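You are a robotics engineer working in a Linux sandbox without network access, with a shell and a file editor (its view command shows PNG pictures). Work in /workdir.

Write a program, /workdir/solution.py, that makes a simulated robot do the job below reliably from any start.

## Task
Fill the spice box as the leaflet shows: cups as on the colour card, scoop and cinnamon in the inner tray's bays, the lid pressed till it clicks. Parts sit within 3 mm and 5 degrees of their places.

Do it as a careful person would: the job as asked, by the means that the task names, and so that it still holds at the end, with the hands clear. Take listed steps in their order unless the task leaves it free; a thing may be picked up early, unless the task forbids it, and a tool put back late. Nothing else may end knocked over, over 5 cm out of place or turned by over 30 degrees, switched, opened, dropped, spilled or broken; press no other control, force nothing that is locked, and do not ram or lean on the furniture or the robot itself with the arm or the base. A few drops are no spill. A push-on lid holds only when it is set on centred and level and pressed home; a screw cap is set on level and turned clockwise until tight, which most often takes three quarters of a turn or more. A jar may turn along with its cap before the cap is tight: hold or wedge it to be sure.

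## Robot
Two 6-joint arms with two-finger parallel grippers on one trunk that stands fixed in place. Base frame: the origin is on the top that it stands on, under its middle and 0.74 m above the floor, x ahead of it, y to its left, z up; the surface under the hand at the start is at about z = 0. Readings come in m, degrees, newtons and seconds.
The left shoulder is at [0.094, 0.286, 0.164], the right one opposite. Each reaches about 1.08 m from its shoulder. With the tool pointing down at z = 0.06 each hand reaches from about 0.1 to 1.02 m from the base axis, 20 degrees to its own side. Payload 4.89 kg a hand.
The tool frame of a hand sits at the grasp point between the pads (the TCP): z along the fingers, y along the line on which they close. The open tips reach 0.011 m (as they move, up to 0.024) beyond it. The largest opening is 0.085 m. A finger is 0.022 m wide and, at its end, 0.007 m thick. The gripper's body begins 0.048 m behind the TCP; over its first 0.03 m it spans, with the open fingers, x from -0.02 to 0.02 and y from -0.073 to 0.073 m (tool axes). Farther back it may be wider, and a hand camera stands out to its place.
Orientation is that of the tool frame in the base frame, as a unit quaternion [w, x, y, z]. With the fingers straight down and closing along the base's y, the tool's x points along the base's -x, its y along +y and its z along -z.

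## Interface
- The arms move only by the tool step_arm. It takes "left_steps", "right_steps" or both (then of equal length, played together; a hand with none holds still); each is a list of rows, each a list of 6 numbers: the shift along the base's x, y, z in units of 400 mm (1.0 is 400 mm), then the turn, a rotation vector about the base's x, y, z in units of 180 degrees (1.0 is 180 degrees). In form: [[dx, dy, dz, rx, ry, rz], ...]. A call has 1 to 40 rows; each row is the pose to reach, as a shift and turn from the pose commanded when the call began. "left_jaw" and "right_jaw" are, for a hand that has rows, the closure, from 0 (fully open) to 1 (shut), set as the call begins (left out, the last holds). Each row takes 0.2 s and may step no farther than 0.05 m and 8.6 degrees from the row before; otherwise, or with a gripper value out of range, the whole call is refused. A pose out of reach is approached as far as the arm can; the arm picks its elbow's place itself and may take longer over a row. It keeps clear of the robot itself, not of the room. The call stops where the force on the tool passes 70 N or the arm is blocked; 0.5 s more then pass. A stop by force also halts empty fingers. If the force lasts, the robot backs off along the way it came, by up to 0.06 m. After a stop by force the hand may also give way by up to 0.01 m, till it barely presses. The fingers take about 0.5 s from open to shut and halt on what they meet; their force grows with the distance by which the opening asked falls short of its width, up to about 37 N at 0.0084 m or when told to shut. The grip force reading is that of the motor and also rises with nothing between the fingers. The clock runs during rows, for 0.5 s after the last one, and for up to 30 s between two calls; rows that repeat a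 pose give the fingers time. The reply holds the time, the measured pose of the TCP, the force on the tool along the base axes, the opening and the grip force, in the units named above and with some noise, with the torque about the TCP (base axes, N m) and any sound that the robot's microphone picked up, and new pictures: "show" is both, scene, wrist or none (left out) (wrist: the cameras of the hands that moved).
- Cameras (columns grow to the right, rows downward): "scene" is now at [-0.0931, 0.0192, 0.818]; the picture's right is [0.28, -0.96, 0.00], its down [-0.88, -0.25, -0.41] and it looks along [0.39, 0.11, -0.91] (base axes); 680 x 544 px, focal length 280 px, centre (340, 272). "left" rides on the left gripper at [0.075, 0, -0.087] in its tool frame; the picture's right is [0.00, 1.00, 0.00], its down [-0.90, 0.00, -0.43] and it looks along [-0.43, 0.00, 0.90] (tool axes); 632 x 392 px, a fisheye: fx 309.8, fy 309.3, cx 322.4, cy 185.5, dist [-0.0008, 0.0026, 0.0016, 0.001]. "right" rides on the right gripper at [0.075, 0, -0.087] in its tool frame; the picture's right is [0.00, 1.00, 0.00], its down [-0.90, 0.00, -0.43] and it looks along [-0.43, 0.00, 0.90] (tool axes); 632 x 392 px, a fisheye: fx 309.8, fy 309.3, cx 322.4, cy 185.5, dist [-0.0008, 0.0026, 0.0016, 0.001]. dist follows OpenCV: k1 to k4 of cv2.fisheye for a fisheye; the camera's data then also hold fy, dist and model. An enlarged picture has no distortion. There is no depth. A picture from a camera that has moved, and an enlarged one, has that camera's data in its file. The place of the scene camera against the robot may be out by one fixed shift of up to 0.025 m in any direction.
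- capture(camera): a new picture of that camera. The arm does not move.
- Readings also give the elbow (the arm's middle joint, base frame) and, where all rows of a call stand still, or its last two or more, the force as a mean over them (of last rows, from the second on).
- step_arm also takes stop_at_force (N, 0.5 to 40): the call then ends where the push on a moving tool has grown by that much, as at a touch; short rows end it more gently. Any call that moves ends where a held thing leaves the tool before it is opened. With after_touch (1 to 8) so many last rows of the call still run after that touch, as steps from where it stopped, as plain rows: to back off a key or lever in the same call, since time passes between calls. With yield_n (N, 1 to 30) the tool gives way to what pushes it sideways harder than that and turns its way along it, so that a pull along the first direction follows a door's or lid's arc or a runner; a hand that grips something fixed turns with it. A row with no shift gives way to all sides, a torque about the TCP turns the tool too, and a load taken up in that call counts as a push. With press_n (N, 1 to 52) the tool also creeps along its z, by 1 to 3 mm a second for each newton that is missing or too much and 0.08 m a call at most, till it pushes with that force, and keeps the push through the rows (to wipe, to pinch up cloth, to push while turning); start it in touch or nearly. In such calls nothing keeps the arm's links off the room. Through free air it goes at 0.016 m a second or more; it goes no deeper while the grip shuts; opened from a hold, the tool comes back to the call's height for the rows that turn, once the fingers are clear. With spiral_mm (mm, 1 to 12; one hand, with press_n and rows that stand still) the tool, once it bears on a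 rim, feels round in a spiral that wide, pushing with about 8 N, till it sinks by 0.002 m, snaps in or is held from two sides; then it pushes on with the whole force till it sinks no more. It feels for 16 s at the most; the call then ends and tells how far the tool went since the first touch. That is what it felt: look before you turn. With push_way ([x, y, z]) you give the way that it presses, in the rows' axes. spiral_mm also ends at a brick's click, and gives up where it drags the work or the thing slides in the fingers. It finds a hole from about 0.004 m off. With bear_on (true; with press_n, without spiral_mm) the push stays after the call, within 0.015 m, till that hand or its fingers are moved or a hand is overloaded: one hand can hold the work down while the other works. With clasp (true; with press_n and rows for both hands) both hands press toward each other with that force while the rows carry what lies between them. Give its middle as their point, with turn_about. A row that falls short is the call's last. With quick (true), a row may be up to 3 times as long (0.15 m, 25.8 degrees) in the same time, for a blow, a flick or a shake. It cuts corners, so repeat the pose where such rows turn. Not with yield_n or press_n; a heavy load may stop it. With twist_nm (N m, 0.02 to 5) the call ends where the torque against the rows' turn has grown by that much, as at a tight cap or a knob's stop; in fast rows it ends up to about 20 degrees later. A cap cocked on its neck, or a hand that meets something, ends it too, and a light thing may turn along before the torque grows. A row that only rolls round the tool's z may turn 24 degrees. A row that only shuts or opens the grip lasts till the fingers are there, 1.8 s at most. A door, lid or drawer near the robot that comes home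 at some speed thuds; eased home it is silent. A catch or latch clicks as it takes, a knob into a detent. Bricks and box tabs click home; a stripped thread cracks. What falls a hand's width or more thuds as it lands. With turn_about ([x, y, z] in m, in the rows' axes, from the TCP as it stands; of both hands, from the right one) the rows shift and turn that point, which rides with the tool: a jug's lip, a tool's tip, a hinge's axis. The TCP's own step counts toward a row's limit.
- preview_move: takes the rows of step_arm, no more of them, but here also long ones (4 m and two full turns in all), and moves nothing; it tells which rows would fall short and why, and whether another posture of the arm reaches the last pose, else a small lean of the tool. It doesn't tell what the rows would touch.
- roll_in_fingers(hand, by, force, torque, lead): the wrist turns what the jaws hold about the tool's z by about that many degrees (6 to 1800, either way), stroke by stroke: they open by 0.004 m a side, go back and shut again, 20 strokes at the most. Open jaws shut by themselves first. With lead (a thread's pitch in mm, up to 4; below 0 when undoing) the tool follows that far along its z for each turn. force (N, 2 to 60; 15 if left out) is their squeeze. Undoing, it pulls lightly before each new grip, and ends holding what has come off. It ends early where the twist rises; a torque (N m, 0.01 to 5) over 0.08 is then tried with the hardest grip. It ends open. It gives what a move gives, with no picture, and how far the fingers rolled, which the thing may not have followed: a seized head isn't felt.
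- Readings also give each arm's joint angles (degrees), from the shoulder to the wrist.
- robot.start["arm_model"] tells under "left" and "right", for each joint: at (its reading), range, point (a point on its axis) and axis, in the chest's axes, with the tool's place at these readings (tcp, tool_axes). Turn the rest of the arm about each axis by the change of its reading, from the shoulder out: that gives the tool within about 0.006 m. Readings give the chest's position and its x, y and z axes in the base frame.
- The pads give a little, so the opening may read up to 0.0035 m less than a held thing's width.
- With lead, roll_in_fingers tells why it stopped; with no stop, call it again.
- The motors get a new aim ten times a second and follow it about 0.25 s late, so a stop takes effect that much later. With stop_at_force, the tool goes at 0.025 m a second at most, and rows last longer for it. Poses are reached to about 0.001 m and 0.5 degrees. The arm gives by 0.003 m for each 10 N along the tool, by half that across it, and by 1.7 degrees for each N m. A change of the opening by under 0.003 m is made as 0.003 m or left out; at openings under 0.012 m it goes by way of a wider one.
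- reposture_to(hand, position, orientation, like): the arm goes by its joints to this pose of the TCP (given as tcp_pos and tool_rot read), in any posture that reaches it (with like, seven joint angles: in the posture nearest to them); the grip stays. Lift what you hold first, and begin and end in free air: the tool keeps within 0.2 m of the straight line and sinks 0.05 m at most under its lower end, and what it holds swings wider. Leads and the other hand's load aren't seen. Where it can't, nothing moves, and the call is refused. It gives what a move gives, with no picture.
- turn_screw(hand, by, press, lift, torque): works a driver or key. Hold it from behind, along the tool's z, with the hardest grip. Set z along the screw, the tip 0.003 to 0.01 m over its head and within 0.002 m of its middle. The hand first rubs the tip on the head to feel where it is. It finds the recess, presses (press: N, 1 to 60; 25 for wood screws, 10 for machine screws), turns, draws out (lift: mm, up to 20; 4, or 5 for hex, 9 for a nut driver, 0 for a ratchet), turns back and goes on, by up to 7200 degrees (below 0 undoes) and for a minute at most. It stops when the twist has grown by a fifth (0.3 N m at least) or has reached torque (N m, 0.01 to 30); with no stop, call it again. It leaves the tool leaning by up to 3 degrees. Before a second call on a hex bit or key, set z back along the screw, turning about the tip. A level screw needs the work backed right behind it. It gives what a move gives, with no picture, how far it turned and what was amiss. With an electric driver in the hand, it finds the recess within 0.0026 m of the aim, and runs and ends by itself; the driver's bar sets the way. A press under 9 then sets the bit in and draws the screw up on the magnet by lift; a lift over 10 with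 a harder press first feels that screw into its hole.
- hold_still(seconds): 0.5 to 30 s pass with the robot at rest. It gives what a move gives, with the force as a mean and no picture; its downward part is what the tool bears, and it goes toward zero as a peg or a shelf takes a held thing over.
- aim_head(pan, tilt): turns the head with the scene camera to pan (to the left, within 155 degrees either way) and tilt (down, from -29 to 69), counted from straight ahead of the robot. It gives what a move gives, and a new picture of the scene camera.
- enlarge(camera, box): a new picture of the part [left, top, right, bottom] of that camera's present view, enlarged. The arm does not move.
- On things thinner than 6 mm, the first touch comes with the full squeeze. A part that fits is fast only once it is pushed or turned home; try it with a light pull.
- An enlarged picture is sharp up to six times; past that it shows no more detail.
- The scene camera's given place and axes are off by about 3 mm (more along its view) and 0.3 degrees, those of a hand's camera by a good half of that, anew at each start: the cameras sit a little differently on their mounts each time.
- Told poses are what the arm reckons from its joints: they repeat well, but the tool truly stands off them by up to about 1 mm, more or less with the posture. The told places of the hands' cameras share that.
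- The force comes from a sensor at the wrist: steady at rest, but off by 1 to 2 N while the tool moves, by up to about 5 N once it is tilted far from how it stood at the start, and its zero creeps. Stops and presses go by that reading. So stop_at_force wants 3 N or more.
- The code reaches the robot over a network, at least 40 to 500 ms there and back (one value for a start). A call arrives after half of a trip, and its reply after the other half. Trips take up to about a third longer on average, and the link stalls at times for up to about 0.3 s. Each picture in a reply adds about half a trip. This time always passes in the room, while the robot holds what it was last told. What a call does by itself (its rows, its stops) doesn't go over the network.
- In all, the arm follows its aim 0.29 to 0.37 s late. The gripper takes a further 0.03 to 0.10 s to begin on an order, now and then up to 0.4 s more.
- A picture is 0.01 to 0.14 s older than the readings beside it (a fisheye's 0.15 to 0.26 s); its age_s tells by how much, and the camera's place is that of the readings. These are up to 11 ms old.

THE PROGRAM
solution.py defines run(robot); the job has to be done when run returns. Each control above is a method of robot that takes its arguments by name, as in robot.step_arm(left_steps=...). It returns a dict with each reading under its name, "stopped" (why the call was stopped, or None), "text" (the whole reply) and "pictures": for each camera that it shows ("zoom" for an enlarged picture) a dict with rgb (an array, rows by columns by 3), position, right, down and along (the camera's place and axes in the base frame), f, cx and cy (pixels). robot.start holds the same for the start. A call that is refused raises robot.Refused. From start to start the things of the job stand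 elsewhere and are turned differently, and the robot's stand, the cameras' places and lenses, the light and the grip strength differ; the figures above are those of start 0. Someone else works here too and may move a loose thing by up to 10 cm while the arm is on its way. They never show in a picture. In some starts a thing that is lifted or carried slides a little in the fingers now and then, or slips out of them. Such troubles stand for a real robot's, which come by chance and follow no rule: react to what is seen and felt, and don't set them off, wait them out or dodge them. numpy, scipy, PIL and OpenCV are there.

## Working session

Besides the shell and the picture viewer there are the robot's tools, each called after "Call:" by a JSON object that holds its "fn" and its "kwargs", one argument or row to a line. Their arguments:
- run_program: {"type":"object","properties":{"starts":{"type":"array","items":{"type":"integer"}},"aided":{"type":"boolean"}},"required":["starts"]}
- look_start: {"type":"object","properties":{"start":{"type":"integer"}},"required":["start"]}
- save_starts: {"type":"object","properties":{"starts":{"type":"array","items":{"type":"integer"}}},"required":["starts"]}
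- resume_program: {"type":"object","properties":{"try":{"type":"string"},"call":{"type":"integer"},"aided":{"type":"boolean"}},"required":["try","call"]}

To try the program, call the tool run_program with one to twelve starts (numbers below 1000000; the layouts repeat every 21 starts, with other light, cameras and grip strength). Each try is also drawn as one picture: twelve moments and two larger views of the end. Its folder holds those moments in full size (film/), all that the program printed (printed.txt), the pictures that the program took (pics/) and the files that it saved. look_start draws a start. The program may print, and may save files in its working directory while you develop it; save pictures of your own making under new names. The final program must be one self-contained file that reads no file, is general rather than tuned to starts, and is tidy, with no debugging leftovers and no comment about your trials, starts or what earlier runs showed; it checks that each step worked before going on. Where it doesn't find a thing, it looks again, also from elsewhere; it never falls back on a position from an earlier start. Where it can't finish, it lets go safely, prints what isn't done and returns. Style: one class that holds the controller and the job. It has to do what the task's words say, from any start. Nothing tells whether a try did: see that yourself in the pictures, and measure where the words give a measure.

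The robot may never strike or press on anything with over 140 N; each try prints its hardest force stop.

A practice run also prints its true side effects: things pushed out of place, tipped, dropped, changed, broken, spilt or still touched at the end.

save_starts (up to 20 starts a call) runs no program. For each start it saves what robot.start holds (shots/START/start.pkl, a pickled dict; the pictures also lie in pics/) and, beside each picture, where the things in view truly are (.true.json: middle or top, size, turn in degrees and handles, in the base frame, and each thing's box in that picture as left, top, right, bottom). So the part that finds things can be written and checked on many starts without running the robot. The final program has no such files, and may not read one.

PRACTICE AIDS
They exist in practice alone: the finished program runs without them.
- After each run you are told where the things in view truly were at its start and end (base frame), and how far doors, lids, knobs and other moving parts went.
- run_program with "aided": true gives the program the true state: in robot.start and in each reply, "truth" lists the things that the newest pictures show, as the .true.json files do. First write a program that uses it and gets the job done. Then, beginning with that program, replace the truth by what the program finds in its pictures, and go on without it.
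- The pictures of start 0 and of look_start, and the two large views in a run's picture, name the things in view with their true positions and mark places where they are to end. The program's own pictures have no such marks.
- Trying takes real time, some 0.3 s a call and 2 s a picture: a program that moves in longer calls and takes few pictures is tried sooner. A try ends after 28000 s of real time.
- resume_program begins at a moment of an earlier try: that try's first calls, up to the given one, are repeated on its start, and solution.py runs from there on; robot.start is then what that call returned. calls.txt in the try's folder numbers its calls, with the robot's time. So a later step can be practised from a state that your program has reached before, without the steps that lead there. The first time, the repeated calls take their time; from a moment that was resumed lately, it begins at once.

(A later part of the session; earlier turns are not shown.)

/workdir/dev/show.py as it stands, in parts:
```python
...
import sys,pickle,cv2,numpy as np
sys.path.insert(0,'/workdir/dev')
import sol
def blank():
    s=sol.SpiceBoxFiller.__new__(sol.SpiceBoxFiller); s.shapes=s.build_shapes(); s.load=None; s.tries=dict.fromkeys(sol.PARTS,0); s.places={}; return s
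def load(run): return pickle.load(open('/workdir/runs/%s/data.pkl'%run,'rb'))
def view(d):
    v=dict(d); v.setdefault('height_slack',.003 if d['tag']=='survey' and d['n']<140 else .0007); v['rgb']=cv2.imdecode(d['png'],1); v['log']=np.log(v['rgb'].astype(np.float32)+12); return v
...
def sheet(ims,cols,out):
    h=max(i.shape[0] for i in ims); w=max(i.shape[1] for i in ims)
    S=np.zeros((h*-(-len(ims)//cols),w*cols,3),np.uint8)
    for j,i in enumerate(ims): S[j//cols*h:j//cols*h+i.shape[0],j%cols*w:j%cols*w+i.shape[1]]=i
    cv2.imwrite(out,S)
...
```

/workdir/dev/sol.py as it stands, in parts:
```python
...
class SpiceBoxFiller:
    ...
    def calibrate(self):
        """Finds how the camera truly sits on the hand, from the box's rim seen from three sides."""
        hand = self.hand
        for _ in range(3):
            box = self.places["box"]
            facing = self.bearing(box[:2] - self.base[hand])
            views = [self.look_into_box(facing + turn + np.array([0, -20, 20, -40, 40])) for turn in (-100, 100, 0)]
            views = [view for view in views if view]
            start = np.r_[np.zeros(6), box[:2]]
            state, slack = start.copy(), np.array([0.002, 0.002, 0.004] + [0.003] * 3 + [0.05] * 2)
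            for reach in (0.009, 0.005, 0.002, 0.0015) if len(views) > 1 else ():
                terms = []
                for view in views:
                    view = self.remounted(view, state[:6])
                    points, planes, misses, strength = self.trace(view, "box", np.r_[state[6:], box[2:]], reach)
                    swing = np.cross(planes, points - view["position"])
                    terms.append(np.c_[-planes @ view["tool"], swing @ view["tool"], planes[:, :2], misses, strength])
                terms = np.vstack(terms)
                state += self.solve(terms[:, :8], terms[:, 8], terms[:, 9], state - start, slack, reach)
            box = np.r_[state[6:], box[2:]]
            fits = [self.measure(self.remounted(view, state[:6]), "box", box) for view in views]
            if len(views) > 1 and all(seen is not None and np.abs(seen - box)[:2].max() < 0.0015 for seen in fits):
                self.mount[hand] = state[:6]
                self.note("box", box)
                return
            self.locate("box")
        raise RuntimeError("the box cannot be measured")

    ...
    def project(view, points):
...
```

Call:
{"fn": "run_program", "kwargs": {
  "starts": [1008,1009,1010,1011,1012,1013,1014,1015,1016,1017,1018,1019],
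  "aided": true
}}

```text
start 1008: the program ran to its end; ended at 790 s after 458 calls; force stops 0; side effects: none; picture: runs/028_start1008/film.png
truly, at the start (base frame, m): spice box middle [0.273, 0.119, 0.037], turned -95.0 degrees; salt cup middle [0.455, 0.379, 0.019], turned 13.0 degrees; turmeric cup middle [0.44, 0.511, 0.019], turned 155.0 degrees; chilli cup middle [0.466, 0.179, 0.019], turned -10.0 degrees; cardamom cup middle [0.294, 0.419, 0.019], turned -36.0 degrees; mustard seed cup middle [0.466, 0.278, 0.019], turned 59.0 degrees; coriander cup middle [0.251, 0.31, 0.019], turned -68.0 degrees; cumin cup middle [0.111, 0.28, 0.019], turned 176.0 degrees; inner tray middle [0.175, -0.142, 0.014], turned 11.0 degrees; spice scoop middle [0.479, -0.249, 0.007], turned 157.0 degrees; cinnamon bundle middle [0.424, -0.153, 0.009], turned -165.0 degrees; spice box lid middle [0.473, 0.01, 0.02], turned -90.0 degrees; spice box leaflet middle [0.662, 0.347, 0.133], turned -89.0 degrees; colour card middle [0.682, -0.035, 0.124], turned -90.0 degrees
truly, at the end (base frame, m): spice box middle [0.273, 0.119, 0.037], turned -95.0 degrees; salt cup middle [0.274, 0.119, 0.023], turned 12.0 degrees; turmeric cup middle [0.215, 0.119, 0.023], turned 153.0 degrees; chilli cup middle [0.245, 0.069, 0.023], turned 38.0 degrees; cardamom cup middle [0.302, 0.068, 0.023], turned -36.0 degrees; mustard seed cup middle [0.333, 0.119, 0.023], turned 74.0 degrees; coriander cup middle [0.303, 0.17, 0.023], turned -114.0 degrees; cumin cup middle [0.243, 0.171, 0.023], turned 132.0 degrees; inner tray middle [0.273, 0.12, 0.056], turned 90.0 degrees; spice scoop middle [0.23, 0.12, 0.052], turned -90.0 degrees; cinnamon bundle middle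 [0.315, 0.12, 0.054], turned 89.0 degrees; spice box lid middle [0.273, 0.119, 0.082], turned -90.0 degrees
The spice box is filled and its lid has clicked shut.
END 1.0 0.5 1.9 1.0 1.0 0.5 1.0 1.0/0 1.0/-1 1.3/0 0.0 {}

start 1009: the program ran to its end; ended at 653 s after 485 calls; force stops 0; side effects: none; picture: runs/028_start1009/film.png
truly, at the start (base frame, m): spice box middle [0.146, 0.198, 0.037], turned -31.0 degrees; salt cup middle [0.359, 0.276, 0.019], turned 93.0 degrees; turmeric cup middle [0.345, 0.111, 0.019], turned 1.0 degrees; chilli cup middle [0.463, 0.123, 0.019], turned -93.0 degrees; cardamom cup middle [0.188, 0.574, 0.019], turned -144.0 degrees; mustard seed cup middle [0.244, 0.386, 0.019], turned -146.0 degrees; coriander cup middle [0.417, 0.411, 0.019], turned 98.0 degrees; cumin cup middle [0.402, 0.545, 0.019], turned 5.0 degrees; inner tray middle [0.216, -0.086, 0.014], turned 53.0 degrees; spice scoop middle [0.447, -0.227, 0.007], turned -93.0 degrees; cinnamon bundle middle [0.24, -0.274, 0.009], turned -57.0 degrees; spice box lid middle [0.458, -0.038, 0.02], turned -90.0 degrees; colour card middle [0.677, -0.161, 0.124], turned -90.0 degrees; spice box leaflet middle [0.639, 0.289, 0.133], turned -88.0 degrees
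truly, at the end (base frame, m): spice box middle [0.147, 0.197, 0.037], turned -31.0 degrees; salt cup middle [0.148, 0.198, 0.023], turned 64.0 degrees; turmeric cup middle [0.088, 0.198, 0.023], turned -13.0 degrees; chilli cup middle [0.117, 0.147, 0.023], turned -122.0 degrees; cardamom cup middle [0.176, 0.146, 0.023], turned 170.0 degrees; mustard seed cup middle [0.206, 0.198, 0.023], turned -141.0 degrees; coriander cup middle [0.177, 0.25, 0.023], turned 100.0 degrees; cumin cup middle [0.117, 0.248, 0.023], turned 20.0 degrees; inner tray middle [0.147, 0.196, 0.056], turned 90.0 degrees; spice scoop middle [0.106, 0.196, 0.052], turned -90.0 degrees; cinnamon bundle middle [0.189, 0.197, 0.054], turned -90.0 degrees; spice box lid middle [0.147, 0.197, 0.082], turned -90.0 degrees; colour card middle [0.677, -0.161, 0.124], turned -90.0 degrees
The spice box is filled and its lid has clicked shut.
END 1.4 0.5 1.2 1.0 0.5 2.0 1.0 1.0/0 0.2/0 1.6/0 0.0 {}

start 1010: the program ran to its end; ended at 774 s after 463 calls; force stops 0; side effects: none; picture: runs/028_start1010/film.png
truly, at the start (base frame, m): spice box middle [0.206, 0.13, 0.037], turned 168.0 degrees; salt cup middle [0.39, 0.125, 0.019], turned -56.0 degrees; turmeric cup middle [0.292, 0.566, 0.019], turned -151.0 degrees; chilli cup middle [0.439, 0.248, 0.019], turned 149.0 degrees; cardamom cup middle [0.388, 0.457, 0.019], turned 83.0 degrees; mustard seed cup middle [0.31, 0.362, 0.019], turned 167.0 degrees; coriander cup middle [0.21, 0.349, 0.019], turned -106.0 degrees; cumin cup middle [0.216, 0.464, 0.019], turned 110.0 degrees; inner tray middle [0.176, -0.117, 0.014], turned 85.0 degrees; spice scoop middle [0.238, -0.351, 0.007], turned -44.0 degrees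; cinnamon bundle middle [0.398, -0.24, 0.009], turned -16.0 degrees; spice box lid middle [0.456, -0.043, 0.02], turned -92.0 degrees; colour card middle [0.682, -0.085, 0.124], turned -90.0 degrees; spice box leaflet middle [0.64, 0.294, 0.133], turned -87.0 degrees
truly, at the end (base frame, m): spice box middle [0.206, 0.13, 0.037], turned 168.0 degrees; salt cup middle [0.207, 0.131, 0.023], turned -71.0 degrees; turmeric cup middle [0.148, 0.13, 0.023], turned -151.0 degrees; chilli cup middle [0.177, 0.078, 0.023], turned 150.0 degrees; cardamom cup middle [0.236, 0.079, 0.023], turned 83.0 degrees; mustard seed cup middle [0.266, 0.13, 0.023], turned -178.0 degrees; coriander cup middle [0.235, 0.181, 0.023], turned -166.0 degrees; cumin cup middle [0.176, 0.18, 0.023], turned 95.0 degrees; inner tray middle [0.207, 0.131, 0.056], turned 91.0 degrees; spice scoop middle [0.165, 0.13, 0.052], turned -90.0 degrees; cinnamon bundle middle [0.249, 0.131, 0.054], turned -89.0 degrees; spice box lid middle [0.206, 0.13, 0.082], turned -92.0 degrees
The spice box is filled and its lid has clicked shut.
END 1.4 0.5 1.0 1.0 1.2 0.5 1.0 1.4/1 1.3/1 1.2/0 0.0 {}

start 1011: the program ran to its end; ended at 538 s after 441 calls; force stops 0; side effects: none; picture: runs/028_start1011/film.png
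truly, at the start (base frame, m): spice box middle [0.286, 0.109, 0.037], turned -88.0 degrees; salt cup middle [0.372, 0.453, 0.019], turned 177.0 degrees; turmeric cup middle [0.218, 0.413, 0.019], turned 118.0 degrees; chilli cup middle [0.478, 0.461, 0.019], turned 154.0 degrees; cardamom cup middle [0.475, 0.188, 0.019], turned 65.0 degrees; mustard seed cup middle [0.442, 0.328, 0.019], turned -73.0 degrees; coriander cup middle [0.242, 0.309, 0.019], turned 54.0 degrees; cumin cup middle [0.126, 0.27, 0.019], turned -46.0 degrees; inner tray middle [0.167, -0.106, 0.014], turned -85.0 degrees; spice scoop middle [0.093, -0.267, 0.007], turned 4.0 degrees; cinnamon bundle middle [0.374, -0.291, 0.009], turned -83.0 degrees; spice box lid middle [0.455, -0.119, 0.02], turned -91.0 degrees; spice box leaflet middle [0.649, 0.342, 0.133], turned -92.0 degrees; colour card middle [0.682, -0.085, 0.124], turned -90.0 degrees
truly, at the end (base frame, m): spice box middle [0.286, 0.109, 0.037], turned -88.0 degrees; salt cup middle [0.287, 0.108, 0.023], turned 177.0 degrees; turmeric cup middle [0.228, 0.108, 0.023], turned 119.0 degrees; chilli cup middle [0.258, 0.057, 0.023], turned -162.0 degrees; cardamom cup middle [0.317, 0.056, 0.023], turned 36.0 degrees; mustard seed cup middle [0.346, 0.108, 0.023], turned -68.0 degrees; coriander cup middle [0.316, 0.159, 0.023], turned -6.0 degrees; cumin cup middle [0.257, 0.158, 0.023], turned -31.0 degrees; inner tray middle [0.288, 0.107, 0.056], turned -90.0 degrees; spice scoop middle [0.093, -0.267, 0.007], turned 4.0 degrees; cinnamon bundle middle [0.374, -0.291, 0.009], turned -83.0 degrees; spice box lid middle [0.455, -0.119, 0.02], turned -91.0 degrees
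Stopped: the box cannot be measured. Not done: cinnamon, scoop, lid.
END 1.4 2.4 1.8 1.4 2.2 1.2 1.4 2.8/0 402.6/7 405.1/94 283.8 {}

start 1012: the program ran to its end; ended at 642 s after 490 calls; force stops 0; side effects: none; picture: runs/028_start1012/film.png
truly, at the start (base frame, m): spice box middle [0.298, 0.1, 0.037], turned -90.0 degrees; salt cup middle [0.294, 0.276, 0.019], turned 70.0 degrees; turmeric cup middle [0.257, 0.591, 0.019], turned -16.0 degrees; chilli cup middle [0.421, 0.422, 0.019], turned -140.0 degrees; cardamom cup middle [0.445, 0.283, 0.019], turned -105.0 degrees; mustard seed cup middle [0.31, 0.434, 0.019], turned -102.0 degrees; coriander cup middle [0.196, 0.332, 0.019], turned 116.0 degrees; cumin cup middle [0.143, 0.199, 0.019], turned 125.0 degrees; inner tray middle [0.206, -0.146, 0.014], turned 175.0 degrees; spice scoop middle [0.251, -0.312, 0.007], turned 100.0 degrees; cinnamon bundle middle [0.515, -0.26, 0.009], turned -24.0 degrees; spice box lid middle [0.447, -0.089, 0.02], turned -94.0 degrees; colour card middle [0.682, -0.085, 0.124], turned -90.0 degrees; spice box leaflet middle [0.644, 0.299, 0.133], turned -85.0 degrees
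truly, at the end (base frame, m): spice box middle [0.298, 0.1, 0.037], turned -90.0 degrees; salt cup middle [0.298, 0.1, 0.023], turned 71.0 degrees; turmeric cup middle [0.239, 0.099, 0.023], turned -16.0 degrees; chilli cup middle [0.267, 0.049, 0.023], turned -173.0 degrees; cardamom cup middle [0.328, 0.048, 0.023], turned -119.0 degrees; mustard seed cup middle [0.357, 0.1, 0.023], turned -102.0 degrees; coriander cup middle [0.328, 0.151, 0.023], turned 55.0 degrees; cumin cup middle [0.268, 0.151, 0.023], turned 141.0 degrees; inner tray middle [0.299, 0.101, 0.056], turned -90.0 degrees; spice scoop middle [0.237, -0.257, 0.01], turned 85.0 degrees; cinnamon bundle middle [0.341, 0.101, 0.054], turned -90.0 degrees; spice box lid middle [0.447, -0.089, 0.02], turned -94.0 degrees
Stopped: the scoop cannot be found. Not done: scoop, lid.
END 0.0 1.0 1.5 1.0 0.5 0.5 0.0 1.4/0 1.3/0 357.5/175T72 240.7 {}

start 1013: the program ran to its end; ended at 622 s after 393 calls; force stops 0; side effects: none; picture: runs/028_start1013/film.png
truly, at the start (base frame, m): spice box middle [0.298, 0.05, 0.037], turned -90.0 degrees; salt cup middle [0.078, 0.087, 0.019], turned -34.0 degrees; turmeric cup middle [0.252, 0.278, 0.019], turned 89.0 degrees; chilli cup middle [0.435, 0.359, 0.019], turned 65.0 degrees; cardamom cup middle [0.09, 0.213, 0.019], turned 92.0 degrees; mustard seed cup middle [0.344, 0.46, 0.019], turned 124.0 degrees; coriander cup middle [0.37, 0.24, 0.019], turned 155.0 degrees; cumin cup middle [0.444, 0.058, 0.019], turned -3.0 degrees; inner tray middle [0.275, -0.192, 0.014], turned -89.0 degrees; spice scoop middle [0.246, -0.389, 0.007], turned -149.0 degrees; cinnamon bundle middle [0.129, -0.055, 0.009], turned 149.0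 degrees; spice box lid middle [0.473, -0.09, 0.02], turned -90.0 degrees; colour card middle [0.678, -0.037, 0.124], turned -90.0 degrees; spice box leaflet middle [0.611, 0.341, 0.133], turned -84.0 degrees
truly, at the end (base frame, m): spice box middle [0.298, 0.05, 0.037], turned -90.0 degrees; salt cup middle [0.298, 0.05, 0.023], turned 41.0 degrees; turmeric cup middle [0.239, 0.049, 0.023], turned 123.0 degrees; chilli cup middle [0.268, -0.001, 0.023], turned 63.0 degrees; cardamom cup middle [0.328, -0.002, 0.023], turned 94.0 degrees; mustard seed cup middle [0.358, 0.049, 0.023], turned 124.0 degrees; coriander cup middle [0.328, 0.101, 0.023], turned 139.0 degrees; cumin cup middle [0.268, 0.101, 0.023], turned -33.0 degrees; inner tray middle [0.298, 0.05, 0.056], turned -90.0 degrees; spice scoop middle [0.257, 0.049, 0.052], turned -90.0 degrees; cinnamon bundle middle [0.34, 0.05, 0.054], turned -90.0 degrees; spice box lid middle [0.298, 0.05, 0.082], turned -90.0 degrees
The spice box is filled and its lid has clicked shut.
END 0.0 1.0 0.5 1.0 0.5 0.5 1.4 0.0/0 0.2/0 1.6/0 0.0 {}

start 1014: the program ran to its end; ended at 663 s after 406 calls; force stops 0; side effects: none; picture: runs/028_start1014/film.png
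truly, at the start (base frame, m): spice box middle [0.273, -0.001, 0.037], turned -93.0 degrees; salt cup middle [0.453, 0.292, 0.019], turned 112.0 degrees; turmeric cup middle [0.361, 0.268, 0.019], turned -160.0 degrees; chilli cup middle [0.244, 0.205, 0.019], turned -100.0 degrees; cardamom cup middle [0.484, 0.372, 0.019], turned -1.0 degrees; mustard seed cup middle [0.399, 0.411, 0.019], turned 0.0 degrees; coriander cup middle [0.265, 0.305, 0.019], turned -87.0 degrees; cumin cup middle [0.451, 0.143, 0.019], turned 43.0 degrees; inner tray middle [0.206, -0.224, 0.014], turned 89.0 degrees; spice scoop middle [0.235, -0.348, 0.007], turned 3.0 degrees; cinnamon bundle middle [0.481, -0.385, 0.009], turned 13.0 degrees; spice box lid middle [0.473, -0.14, 0.02], turned -90.0 degrees; spice box leaflet middle [0.655, 0.204, 0.133], turned -88.0 degrees; colour card middle [0.682, -0.185, 0.124], turned -90.0 degrees
truly, at the end (base frame, m): spice box middle [0.273, 0.0, 0.037], turned -93.0 degrees; salt cup middle [0.274, -0.002, 0.023], turned 83.0 degrees; turmeric cup middle [0.214, -0.001, 0.023], turned -146.0 degrees; chilli cup middle [0.244, -0.053, 0.023], turned -145.0 degrees; cardamom cup middle [0.303, -0.052, 0.023], turned -16.0 degrees; mustard seed cup middle [0.332, -0.002, 0.023], turned 2.0 degrees; coriander cup middle [0.303, 0.05, 0.023], turned -116.0 degrees; cumin cup middle [0.243, 0.05, 0.023], turned 29.0 degrees; inner tray middle [0.273, -0.001, 0.056], turned 90.0 degrees; spice scoop middle [0.231, 0.0, 0.052], turned -90.0 degrees; cinnamon bundle middle [0.314, 0.0, 0.054], turned 90.0 degrees; spice box lid middle [0.273, 0.0, 0.082], turned -91.0 degrees; colour card middle [0.682, -0.185, 0.124], turned -90.0 degrees
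The spice box is filled and its lid has clicked shut.
END 2.2 1.0 2.0 1.0 1.2 1.2 2.0 1.0/0 1.2/0 0.2/0 0.0 {'lid': 3}

start 1015: the program ran to its end; ended at 568 s after 431 calls; force stops 0; side effects: none; picture: runs/028_start1015/film.png
truly, at the start (base frame, m): spice box middle [0.222, 0.11, 0.037], turned 174.0 degrees; salt cup middle [0.44, 0.535, 0.019], turned -162.0 degrees; turmeric cup middle [0.344, 0.559, 0.019], turned 97.0 degrees; chilli cup middle [0.454, 0.426, 0.019], turned -149.0 degrees; cardamom cup middle [0.261, 0.449, 0.019], turned 42.0 degrees; mustard seed cup middle [0.125, 0.263, 0.019], turned 8.0 degrees; coriander cup middle [0.343, 0.287, 0.019], turned -58.0 degrees; cumin cup middle [0.199, 0.348, 0.019], turned -81.0 degrees; inner tray middle [0.459, -0.257, 0.014], turned -101.0 degrees; spice scoop middle [0.191, -0.171, 0.007], turned -35.0 degrees; cinnamon bundle middle [0.175, -0.064, 0.009], turned 122.0 degrees; spice box lid middle [0.453, -0.016, 0.02], turned -99.0 degrees; colour card middle [0.682, -0.035, 0.124], turned -90.0 degrees
truly, at the end (base frame, m): spice box middle [0.223, 0.11, 0.037], turned 174.0 degrees; salt cup middle [0.223, 0.11, 0.023], turned -163.0 degrees; turmeric cup middle [0.164, 0.109, 0.023], turned 96.0 degrees; chilli cup middle [0.193, 0.059, 0.023], turned -147.0 degrees; cardamom cup middle [0.252, 0.059, 0.023], turned 73.0 degrees; mustard seed cup middle [0.282, 0.11, 0.023], turned 68.0 degrees; coriander cup middle [0.253, 0.161, 0.023], turned -57.0 degrees; cumin cup middle [0.192, 0.161, 0.023], turned -102.0 degrees; inner tray middle [0.223, 0.111, 0.056], turned -90.0 degrees; spice scoop middle [0.182, 0.109, 0.052], turned -90.0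 degrees; cinnamon bundle middle [0.265, 0.111, 0.054], turned 90.0 degrees; spice box lid middle [0.223, 0.11, 0.082], turned -99.0 degrees
The spice box is filled and its lid has clicked shut.
END 0.0 0.5 0.5 1.0 1.5 0.5 0.0 1.0/0 1.0/0 1.6/0 0.0 {}

start 1016: the program ran to its end; ended at 574 s after 437 calls; force stops 0; side effects: none; picture: runs/028_start1016/film.png
truly, at the start (base frame, m): spice box middle [0.204, 0.045, 0.037], turned 84.0 degrees; salt cup middle [0.276, 0.202, 0.019], turned 176.0 degrees; turmeric cup middle [0.416, 0.473, 0.019], turned 67.0 degrees; chilli cup middle [0.332, 0.348, 0.019], turned -125.0 degrees; cardamom cup middle [0.197, 0.374, 0.019], turned 39.0 degrees; mustard seed cup middle [0.45, 0.143, 0.019], turned 154.0 degrees; coriander cup middle [0.111, 0.215, 0.019], turned 50.0 degrees; cumin cup middle [0.456, 0.302, 0.019], turned 17.0 degrees; inner tray middle [0.201, -0.209, 0.014], turned -13.0 degrees; spice scoop middle [0.184, -0.391, 0.007], turned 49.0 degrees; cinnamon bundle middle [0.471, -0.331, 0.009], turned 61.0 degrees; spice box lid middle [0.446, -0.113, 0.02], turned -91.0 degrees; colour card middle [0.682, -0.085, 0.124], turned -90.0 degrees; spice box leaflet middle [0.641, 0.291, 0.133], turned -86.0 degrees
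truly, at the end (base frame, m): spice box middle [0.204, 0.045, 0.037], turned 84.0 degrees; salt cup middle [0.205, 0.043, 0.023], turned 176.0 degrees; turmeric cup middle [0.145, 0.045, 0.023], turned 8.0 degrees; chilli cup middle [0.175, -0.007, 0.023], turned -169.0 degrees; cardamom cup middle [0.234, -0.006, 0.023], turned -36.0 degrees; mustard seed cup middle [0.263, 0.045, 0.023], turned -174.0 degrees; coriander cup middle [0.234, 0.095, 0.023], turned 4.0 degrees; cumin cup middle [0.175, 0.095, 0.023], turned 2.0 degrees; inner tray middle [0.206, 0.044, 0.056], turned -90.0 degrees; spice scoop middle [0.163, 0.044, 0.052], turned -91.0 degrees; cinnamon bundle middle [0.248, 0.044, 0.054], turned 90.0 degrees; spice box lid middle [0.204, 0.045, 0.082], turned -91.0 degrees
The spice box is filled and its lid has clicked shut.
END 2.2 0.5 1.0 0.0 1.2 1.2 0.0 2.2/0 2.1/0 1.6/-1 0.0 {}

start 1017: the program ran to its end; ended at 692 s after 483 calls; force stops 0; side effects: none; picture: runs/028_start1017/film.png
truly, at the start (base frame, m): spice box middle [0.226, 0.012, 0.037], turned -102.0 degrees; salt cup middle [0.407, 0.093, 0.019], turned 133.0 degrees; turmeric cup middle [0.173, 0.363, 0.019], turned 62.0 degrees; chilli cup middle [0.097, 0.238, 0.019], turned -8.0 degrees; cardamom cup middle [0.312, 0.187, 0.019], turned 176.0 degrees; mustard seed cup middle [0.28, 0.446, 0.019], turned 65.0 degrees; coriander cup middle [0.382, 0.497, 0.019], turned -134.0 degrees; cumin cup middle [0.223, 0.217, 0.019], turned -69.0 degrees; inner tray middle [0.072, -0.239, 0.014], turned -149.0 degrees; spice scoop middle [0.278, -0.46, 0.007], turned 96.0 degrees; cinnamon bundle middle [0.399, -0.391, 0.009], turned 29.0 degrees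; spice box lid middle [0.423, -0.14, 0.02], turned -90.0 degrees; colour card middle [0.632, -0.185, 0.124], turned -90.0 degrees; spice box leaflet middle [0.606, 0.244, 0.133], turned -89.0 degrees
truly, at the end (base frame, m): spice box middle [0.226, 0.012, 0.037], turned -102.0 degrees; salt cup middle [0.226, 0.012, 0.023], turned 133.0 degrees; turmeric cup middle [0.167, 0.013, 0.023], turned 2.0 degrees; chilli cup middle [0.197, -0.039, 0.023], turned -39.0 degrees; cardamom cup middle [0.256, -0.038, 0.023], turned 176.0 degrees; mustard seed cup middle [0.286, 0.013, 0.023], turned 66.0 degrees; coriander cup middle [0.256, 0.065, 0.023], turned -135.0 degrees; cumin cup middle [0.196, 0.063, 0.023], turned -70.0 degrees; inner tray middle [0.226, 0.013, 0.056], turned -90.0 degrees; spice scoop middle [0.184, 0.013, 0.052], turned -90.0 degrees; cinnamon bundle middle [0.27, 0.013, 0.054], turned 90.0 degrees; spice box lid middle [0.226, 0.012, 0.082], turned -90.0 degrees; colour card middle [0.632, -0.185, 0.124], turned -90.0 degrees
The spice box is filled and its lid has clicked shut.
END 0.0 1.2 0.5 1.0 0.5 2.0 1.4 1.0/0 2.1/0 1.0/0 0.0 {'turm': 3, 'must': 3}

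start 1018: the program ran to its end; ended at 593 s after 408 calls; force stops 0; side effects: none; picture: runs/028_start1018/film.png
truly, at the start (base frame, m): spice box middle [0.19, 0.021, 0.037], turned 76.0 degrees; salt cup middle [0.311, 0.38, 0.019], turned 27.0 degrees; turmeric cup middle [0.481, 0.429, 0.019], turned 76.0 degrees; chilli cup middle [0.416, 0.154, 0.019], turned -83.0 degrees; cardamom cup middle [0.198, 0.242, 0.019], turned -176.0 degrees; mustard seed cup middle [0.382, 0.063, 0.019], turned -154.0 degrees; coriander cup middle [0.323, 0.265, 0.019], turned -153.0 degrees; cumin cup middle [0.085, 0.211, 0.019], turned -140.0 degrees; inner tray middle [0.219, -0.214, 0.014], turned 92.0 degrees; spice scoop middle [0.509, -0.323, 0.007], turned -109.0 degrees; cinnamon bundle middle [0.288, -0.507, 0.009], turned 148.0 degrees; spice box lid middle [0.457, -0.145, 0.02], turned -92.0 degrees; colour card middle [0.682, -0.185, 0.124], turned -90.0 degrees; spice box leaflet middle [0.653, 0.227, 0.133], turned -92.0 degrees
truly, at the end (base frame, m): spice box middle [0.19, 0.021, 0.037], turned 76.0 degrees; salt cup middle [0.19, 0.02, 0.023], turned -2.0 degrees; turmeric cup middle [0.132, 0.021, 0.023], turned -29.0 degrees; chilli cup middle [0.161, -0.03, 0.023], turned -82.0 degrees; cardamom cup middle [0.219, -0.031, 0.023], turned -175.0 degrees; mustard seed cup middle [0.251, 0.02, 0.023], turned -139.0 degrees; coriander cup middle [0.22, 0.073, 0.023], turned -153.0 degrees; cumin cup middle [0.16, 0.072, 0.023], turned -125.0 degrees; inner tray middle [0.191, 0.021, 0.056], turned 90.0 degrees; spice scoop middle [0.148, 0.02, 0.052], turned -90.0 degrees; cinnamon bundle middle [0.234, 0.021, 0.054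], turned -89.0 degrees; spice box lid middle [0.19, 0.021, 0.082], turned -91.0 degrees; colour card middle [0.682, -0.185, 0.124], turned -90.0 degrees
The spice box is filled and its lid has clicked shut.
END 1.0 1.0 0.5 1.0 0.5 1.0 2.2 1.0/0 1.8/1 1.0/0 0.0 {}

start 1019: the program ran to its end; ended at 802 s after 474 calls; force stops 0; side effects: none; picture: runs/028_start1019/film.png
truly, at the start (base frame, m): spice box middle [0.298, 0.1, 0.037], turned -90.0 degrees; salt cup middle [0.082, 0.116, 0.019], turned 159.0 degrees; turmeric cup middle [0.206, 0.41, 0.019], turned -106.0 degrees; chilli cup middle [0.38, 0.398, 0.019], turned 104.0 degrees; cardamom cup middle [0.481, 0.392, 0.019], turned 171.0 degrees; mustard seed cup middle [0.441, 0.5, 0.019], turned -95.0 degrees; coriander cup middle [0.073, 0.221, 0.019], turned 88.0 degrees; cumin cup middle [0.412, 0.272, 0.019], turned -127.0 degrees; inner tray middle [0.222, -0.14, 0.014], turned -79.0 degrees; spice scoop middle [0.173, -0.319, 0.007], turned -178.0 degrees; cinnamon bundle middle [0.322, -0.296, 0.009], turned -3.0 degrees; spice box lid middle [0.473, -0.04, 0.02], turned -90.0 degrees; spice box leaflet middle [0.661, 0.362, 0.133], turned -86.0 degrees; colour card middle [0.682, -0.085, 0.124], turned -90.0 degrees
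truly, at the end (base frame, m): spice box middle [0.299, 0.1, 0.037], turned -90.0 degrees; salt cup middle [0.299, 0.099, 0.023], turned 174.0 degrees; turmeric cup middle [0.241, 0.1, 0.023], turned -104.0 degrees; chilli cup middle [0.268, 0.049, 0.023], turned 89.0 degrees; cardamom cup middle [0.327, 0.048, 0.023], turned 141.0 degrees; mustard seed cup middle [0.357, 0.1, 0.023], turned -95.0 degrees; coriander cup middle [0.328, 0.15, 0.023], turned 57.0 degrees; cumin cup middle [0.269, 0.152, 0.023], turned -158.0 degrees; inner tray middle [0.299, 0.1, 0.056], turned -90.0 degrees; spice scoop middle [0.257, 0.1, 0.052], turned -90.0 degrees; cinnamon bundle middle [0.341, 0.099, 0.054], turned -90.0 degrees; spice box lid middle [0.299, 0.1, 0.082], turned -90.0 degrees
The spice box is filled and its lid has clicked shut.
END 1.0 1.8 1.5 1.0 1.0 1.2 1.0 0.0/0 1.0/0 0.2/0 0.0 {'cori': 3}
```

```bash
cd /workdir; tail -28 runs/028_start1011/log.txt | cut -c1-190; echo; grep -A12 "PICK scoop" runs/028_start1012/log.txt | cut -c1-190; grep -c "left the tool" runs/028_*/log.txt | tr '\n' ' '; python - <<'E'
import sys; sys.path.insert(0,'dev')
import show
D=show.load('028_start1011')
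for d in D[-24:]: print(d['id'],d['tag'],d['hand'],[(f[0],f[1],f[4][:3].round(4).tolist(),round(f[5],2)) for f in d['fits']][:2])
E
```

```text
 345  432.7   let go [0.3452 0.1075 0.0543 0 0] F [0.1, 0.2, -0.5] w 0.03
 347  436.5   rel seen [  92.8  217.6 -137.8] held [  0.7   0.5 -48.8   1. ] down [  0.8   0.5 -48.3   0. ] open [  0.8   0.5 -50.3   0. ] track [-0.5  0.1  1.8]
 352  440.2   fit #80 inspect box [0.2863 0.1068 0.0001 0 0] q 1.00 d(0.5 0.0 0.1 -0.0 0.0 0.0) err(0.3 -2.2 0.1)
 352  440.2   fit #80 inspect mustard [0.3452 0.1056 0.0044 -0 -0] q 0.82 d(-0.1 -1.2 0.4 -0.0 -0.0 0.0) err(-0.8 -2.4 0.4)
 352  440.2   inspect salt(0.6 -0.3) card(0.5 -1.3) chil(0.4 -0.8) turm(-0.0 -0.7) cumi(0.3 -1.7) cori(0.3 -0.9) must(-0.1 -1.2)
 354  440.2 PICK tray left w 0.021 [0.1732 -0.1052 0.0353 -60 0]
 357  444.7   fit #81 pick tray [0.1659 -0.1070 0.0001 95 0] q 0.87 d(-7.2 -1.8 0.1 -0.3 0.0 -0.0) err(-1.1 -1.0 0.1 0.3deg)
 362  451.5   fit #82 check_load tray [0.1657 -0.1073 0.0003 95 0] q 0.77 d(-0.0 -0.2 0.3 -0.0 0.0 0.0) err(-1.3 -1.3 0.3 0.3deg)
 362  451.5   picked True w 0.0207 dz 0.0
 362  451.5   to [0.2863 0.1068 0.0773 -66 0] 
 366  457.4   fit #83 check_load tray [0.2864 0.1068 0.0915 90 0] q 0.75 d(-0.1 0.2 0.9 0.1 0.0 0.0) err(-0.6 -0.2 0.5 -0.1deg)
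 369  462.9   let go [0.2872 0.1063 0.0777 -66 0] F [0.4, 0.8, -0.8] w 0.0207
 371  466.3   rel seen [ -0.6  -0.6 -35.3] held [ -0.5   0.  -34.9   0. ] down [ -0.3   1.  -35.7   0. ] open [ -0.3   1.  -35.6   0. ] track [-0.  -0.2  0.4]
 376  469.0   fit #85 inspect box [0.2867 0.1070 -0.0002 0 0] q 0.73 d(0.4 0.1 -0.2 0.0 0.0 0.0) err(0.7 -2.0 -0.2)
 376  469.0   fit #85 inspect tray [0.2873 0.1058 0.0415 90 -0] q 0.97 d(0.5 -1.2 -0.5 -0.2 -0.0 -0.0) err(-0.7 -1.2 -0.5 -0.2deg)
 376  469.0   inspect tray(0.5 -1.2 -0.2d)
 383  480.0   preview right hand would fall short: row 6, 7 (row 6: joint 6 at its end (1 is at the shoulder); short by 0.004 m and 75.0 degrees; anothe
 393  491.6 LOCATE box
 398  494.2   fit #93 find box [0.2908 0.1110 0.0001 0 0] q 0.70 d(-0.1 0.0 0.1 -0.0 0.0 0.0) err(4.8 2.0 0.1)
 398  494.2   LOCATED box [0.2908 0.1110 0.0000 0 0] roll 0  true ([0.286, 0.109, 0.037], -88.0, 0)
 404  499.4   preview right hand would fall short: row 6, 7 (row 6: joint 6 at its end (1 is at the shoulder); short by 0.004 m and 75.0 degrees; anothe
 414  510.9 LOCATE box
 419  513.6   fit #101 find box [0.2907 0.1110 0.0000 0 -0] q 0.74 d(-0.2 -0.0 0.0 -0.0 -0.0 0.0) err(4.7 2.0 0.0)
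 419  513.6   LOCATED box [0.2907 0.1110 0.0000 0 0] roll 0  true ([0.286, 0.109, 0.037], -88.0, 0)
 425  518.7   preview right hand would fall short: row 6, 7 (row 6: joint 6 at its end (1 is at the shoulder); short by 0.004 m and 75.0 degrees; anothe
 435  530.7 LOCATE box
 440  533.5   fit #109 find box [0.2905 0.1111 0.0002 0 -0] q 0.73 d(-0.2 0.1 0.2 0.0 -0.0 0.0) err(4.5 2.1 0.2)
 440  533.5   LOCATED box [0.2905 0.1111 0.0000 0 0] roll 0  true ([0.286, 0.109, 0.037], -88.0, 0)

 346  420.1 PICK scoop right w 0.012 [0.2477 -0.2985 0.0327 100 15]
 349  425.0   fit #86 pick scoop [0.2511 -0.3120 0.0004 100 -0] q 0.71 d(1.4 -3.1 0.4 -0.4 -0.0 -0.0) err(0.1 0.0 0.4 0.1deg)
 354  431.8   fit #87 check_load scoop [0.2521 -0.3116 0.0002 100 0] q 1.00 d(1.0 0.4 0.2 0.4 0.0 0.0) err(0.1 0.4 0.2 -0.5deg)
 354  431.8   picked True w 0.012 dz -0.2
 354  431.8   to [0.2562 0.0899 0.0777 -90 15] 
 356  433.1   STOP stopped in row 7 (right hand): the held thing left the tool; the commanded  [0.2473, -0.2239, 0.122] [-0.7, -1.2, 0.0] 0.0
 356  435.1 SET ASIDE
 356  435.1   let go [0.2473 -0.2239 0.1220 71 15] F [-0.7, -1.2, 0.0] w 0.0
 358  437.8   PLACE FAILED
 358  437.8 LOCATE scoop
 374  449.4   fallen scoop views #91 216 q 0.37 [0.2351 -0.2556 0.0030 79 -3] q 0.29 [0.2385 -0.2570 0.0109 88 19] NOT FOUND
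 383  488.6   fit #94 find scoop [0.2360 -0.2541 0.0000 85 0] q 0.41 d(0.9 0.6 0.0 0.6 0.0 -0.0) err(-1.0 2.9 7.0 -0.3deg TILT 72)
 422  545.5   fit #104 find scoop [0.2359 -0.2552 0.0001 84 -0] q 0.36 d(-0.9 -0.3 0.1 -3.2 -0.0 -0.0) err(-1.1 1.8 7.1 -1.2deg TILT 72)
runs/028_start1008/log.txt:0 runs/028_start1009/log.txt:0 runs/028_start1010/log.txt:0 runs/028_start1011/log.txt:0 runs/028_start1012/log.txt:1 runs/028_start1013/log.txt:0 runs/028_start1014/log.txt:0 runs/028_start1015/log.txt:0 runs/028_start1016/log.txt:1 runs/028_start1017/log.txt:0 runs/028_start1018/log.txt:0 runs/028_start1019/log.txt:0 86 calibrate right []
87 calibrate right [('calibrate', 'box', [0.2907, 0.1032, -0.0007], np.float64(0.51))]
88 calibrate right []
89 calibrate right [('calibrate', 'box', [0.2907, 0.1038, -0.0011], np.float64(0.5))]
90 calibrate right []
91 calibrate right [('calibrate', 'box', [0.2915, 0.1036, -0.0013], np.float64(0.45))]
92 locate right [('find', 'box', [0.2909, 0.111, 0.0009], np.float64(0.62))]
93 find right [('find', 'box', [0.2908, 0.111, 0.0001], np.float64(0.7))]
94 calibrate right []
95 calibrate right [('calibrate', 'box', [0.2926, 0.1076, -0.0005], np.float64(0.48))]
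96 calibrate right []
97 calibrate right [('calibrate', 'box', [0.2925, 0.1066, -0.0014], np.float64(0.37))]
98 calibrate right []
99 calibrate right [('calibrate', 'box', [0.2926, 0.1078, 0.0004], np.float64(0.5))]
100 locate right [('find', 'box', [0.291, 0.111, 0.0009], np.float64(0.62))]
101 find right [('find', 'box', [0.2907, 0.111, 0.0], np.float64(0.74))]
102 calibrate right []
103 calibrate right [('calibrate', 'box', [0.2925, 0.1076, -0.0004], np.float64(0.44))]
104 calibrate right []
105 calibrate right [('calibrate', 'box', [0.2925, 0.1067, -0.0013], np.float64(0.42))]
106 calibrate right []
107 calibrate right [('calibrate', 'box', [0.2926, 0.1078, 0.0002], np.float64(0.48))]
108 locate right [('find', 'box', [0.2908, 0.111, 0.001], np.float64(0.59))]
109 find right [('find', 'box', [0.2905, 0.1111, 0.0002], np.float64(0.73))]
```

```bash
cd /workdir; cat > /tmp/p.py <<'E'
import sys; sys.path.insert(0,'/workdir/dev')
import show,refit,numpy as np,cv2
S=show.blank(); ims=[]
for r,ids in (('028_start1012',[88,89,90,91,94,104]),('027_start58',range(170,200)),('026_start59',range(80,140)),('026_start47',range(80,140))):
    D=show.load(r); k=0
    for i in ids:
        if i>=len(D): break
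        d=D[i]; t=refit.tp(d,'scoop')
        if t is None or t[4]<40 or k>=6: continue
        v=show.view(d); c=S.project(v,np.r_[t[:2],t[2]+.007]); h=.05*v['f']/np.linalg.norm(v['position']-t[:3])
        if np.hypot(*(v['position']-t[:3])[:2])>.16: continue
        M=np.float32([[2*h/220,0,c[0]-h],[0,2*h/220,c[1]-h]]); im=cv2.warpAffine(v['rgb'][...,::-1],M,(220,220),flags=cv2.INTER_CUBIC|cv2.WARP_INVERSE_MAP)
        cv2.putText(im,'%s #%d T%d'%(r[9:],i,t[4]),(2,12),0,.4,(0,255,255),1); ims.append(im); k+=1
        if k==1: print(r,[x for x in d['truth'] if x['name']=='spice scoop'])
    ims+=[np.zeros((220,220,3),np.uint8)]*(6-k)
show.sheet(ims,6,'/workdir/pics/flip.png')
E
python /tmp/p.py
```

```text
028_start1012 [{'name': 'spice scoop', 'centre': [0.237, -0.257, 0.01], 'size': [0.074, 0.027, 0.014], 'yaw': 85.0, 'tilt': 72, 'foot_top_z': [-0.007, 0.026]}]
027_start58 [{'name': 'spice scoop', 'centre': [0.125, -0.069, 0.007], 'size': [0.074, 0.027, 0.014], 'yaw': -63.0, 'tilt': 179, 'foot_top_z': [-0.001, 0.015]}]
026_start59 [{'name': 'spice scoop', 'centre': [0.26, 0.037, 0.01], 'size': [0.074, 0.027, 0.014], 'yaw': -165.0, 'tilt': 72, 'foot_top_z': [-0.007, 0.026]}]
026_start47 [{'name': 'spice scoop', 'centre': [0.269, -0.047, 0.007], 'size': [0.074, 0.027, 0.014], 'yaw': -113.0, 'tilt': 179, 'foot_top_z': [-0.001, 0.015]}]
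```

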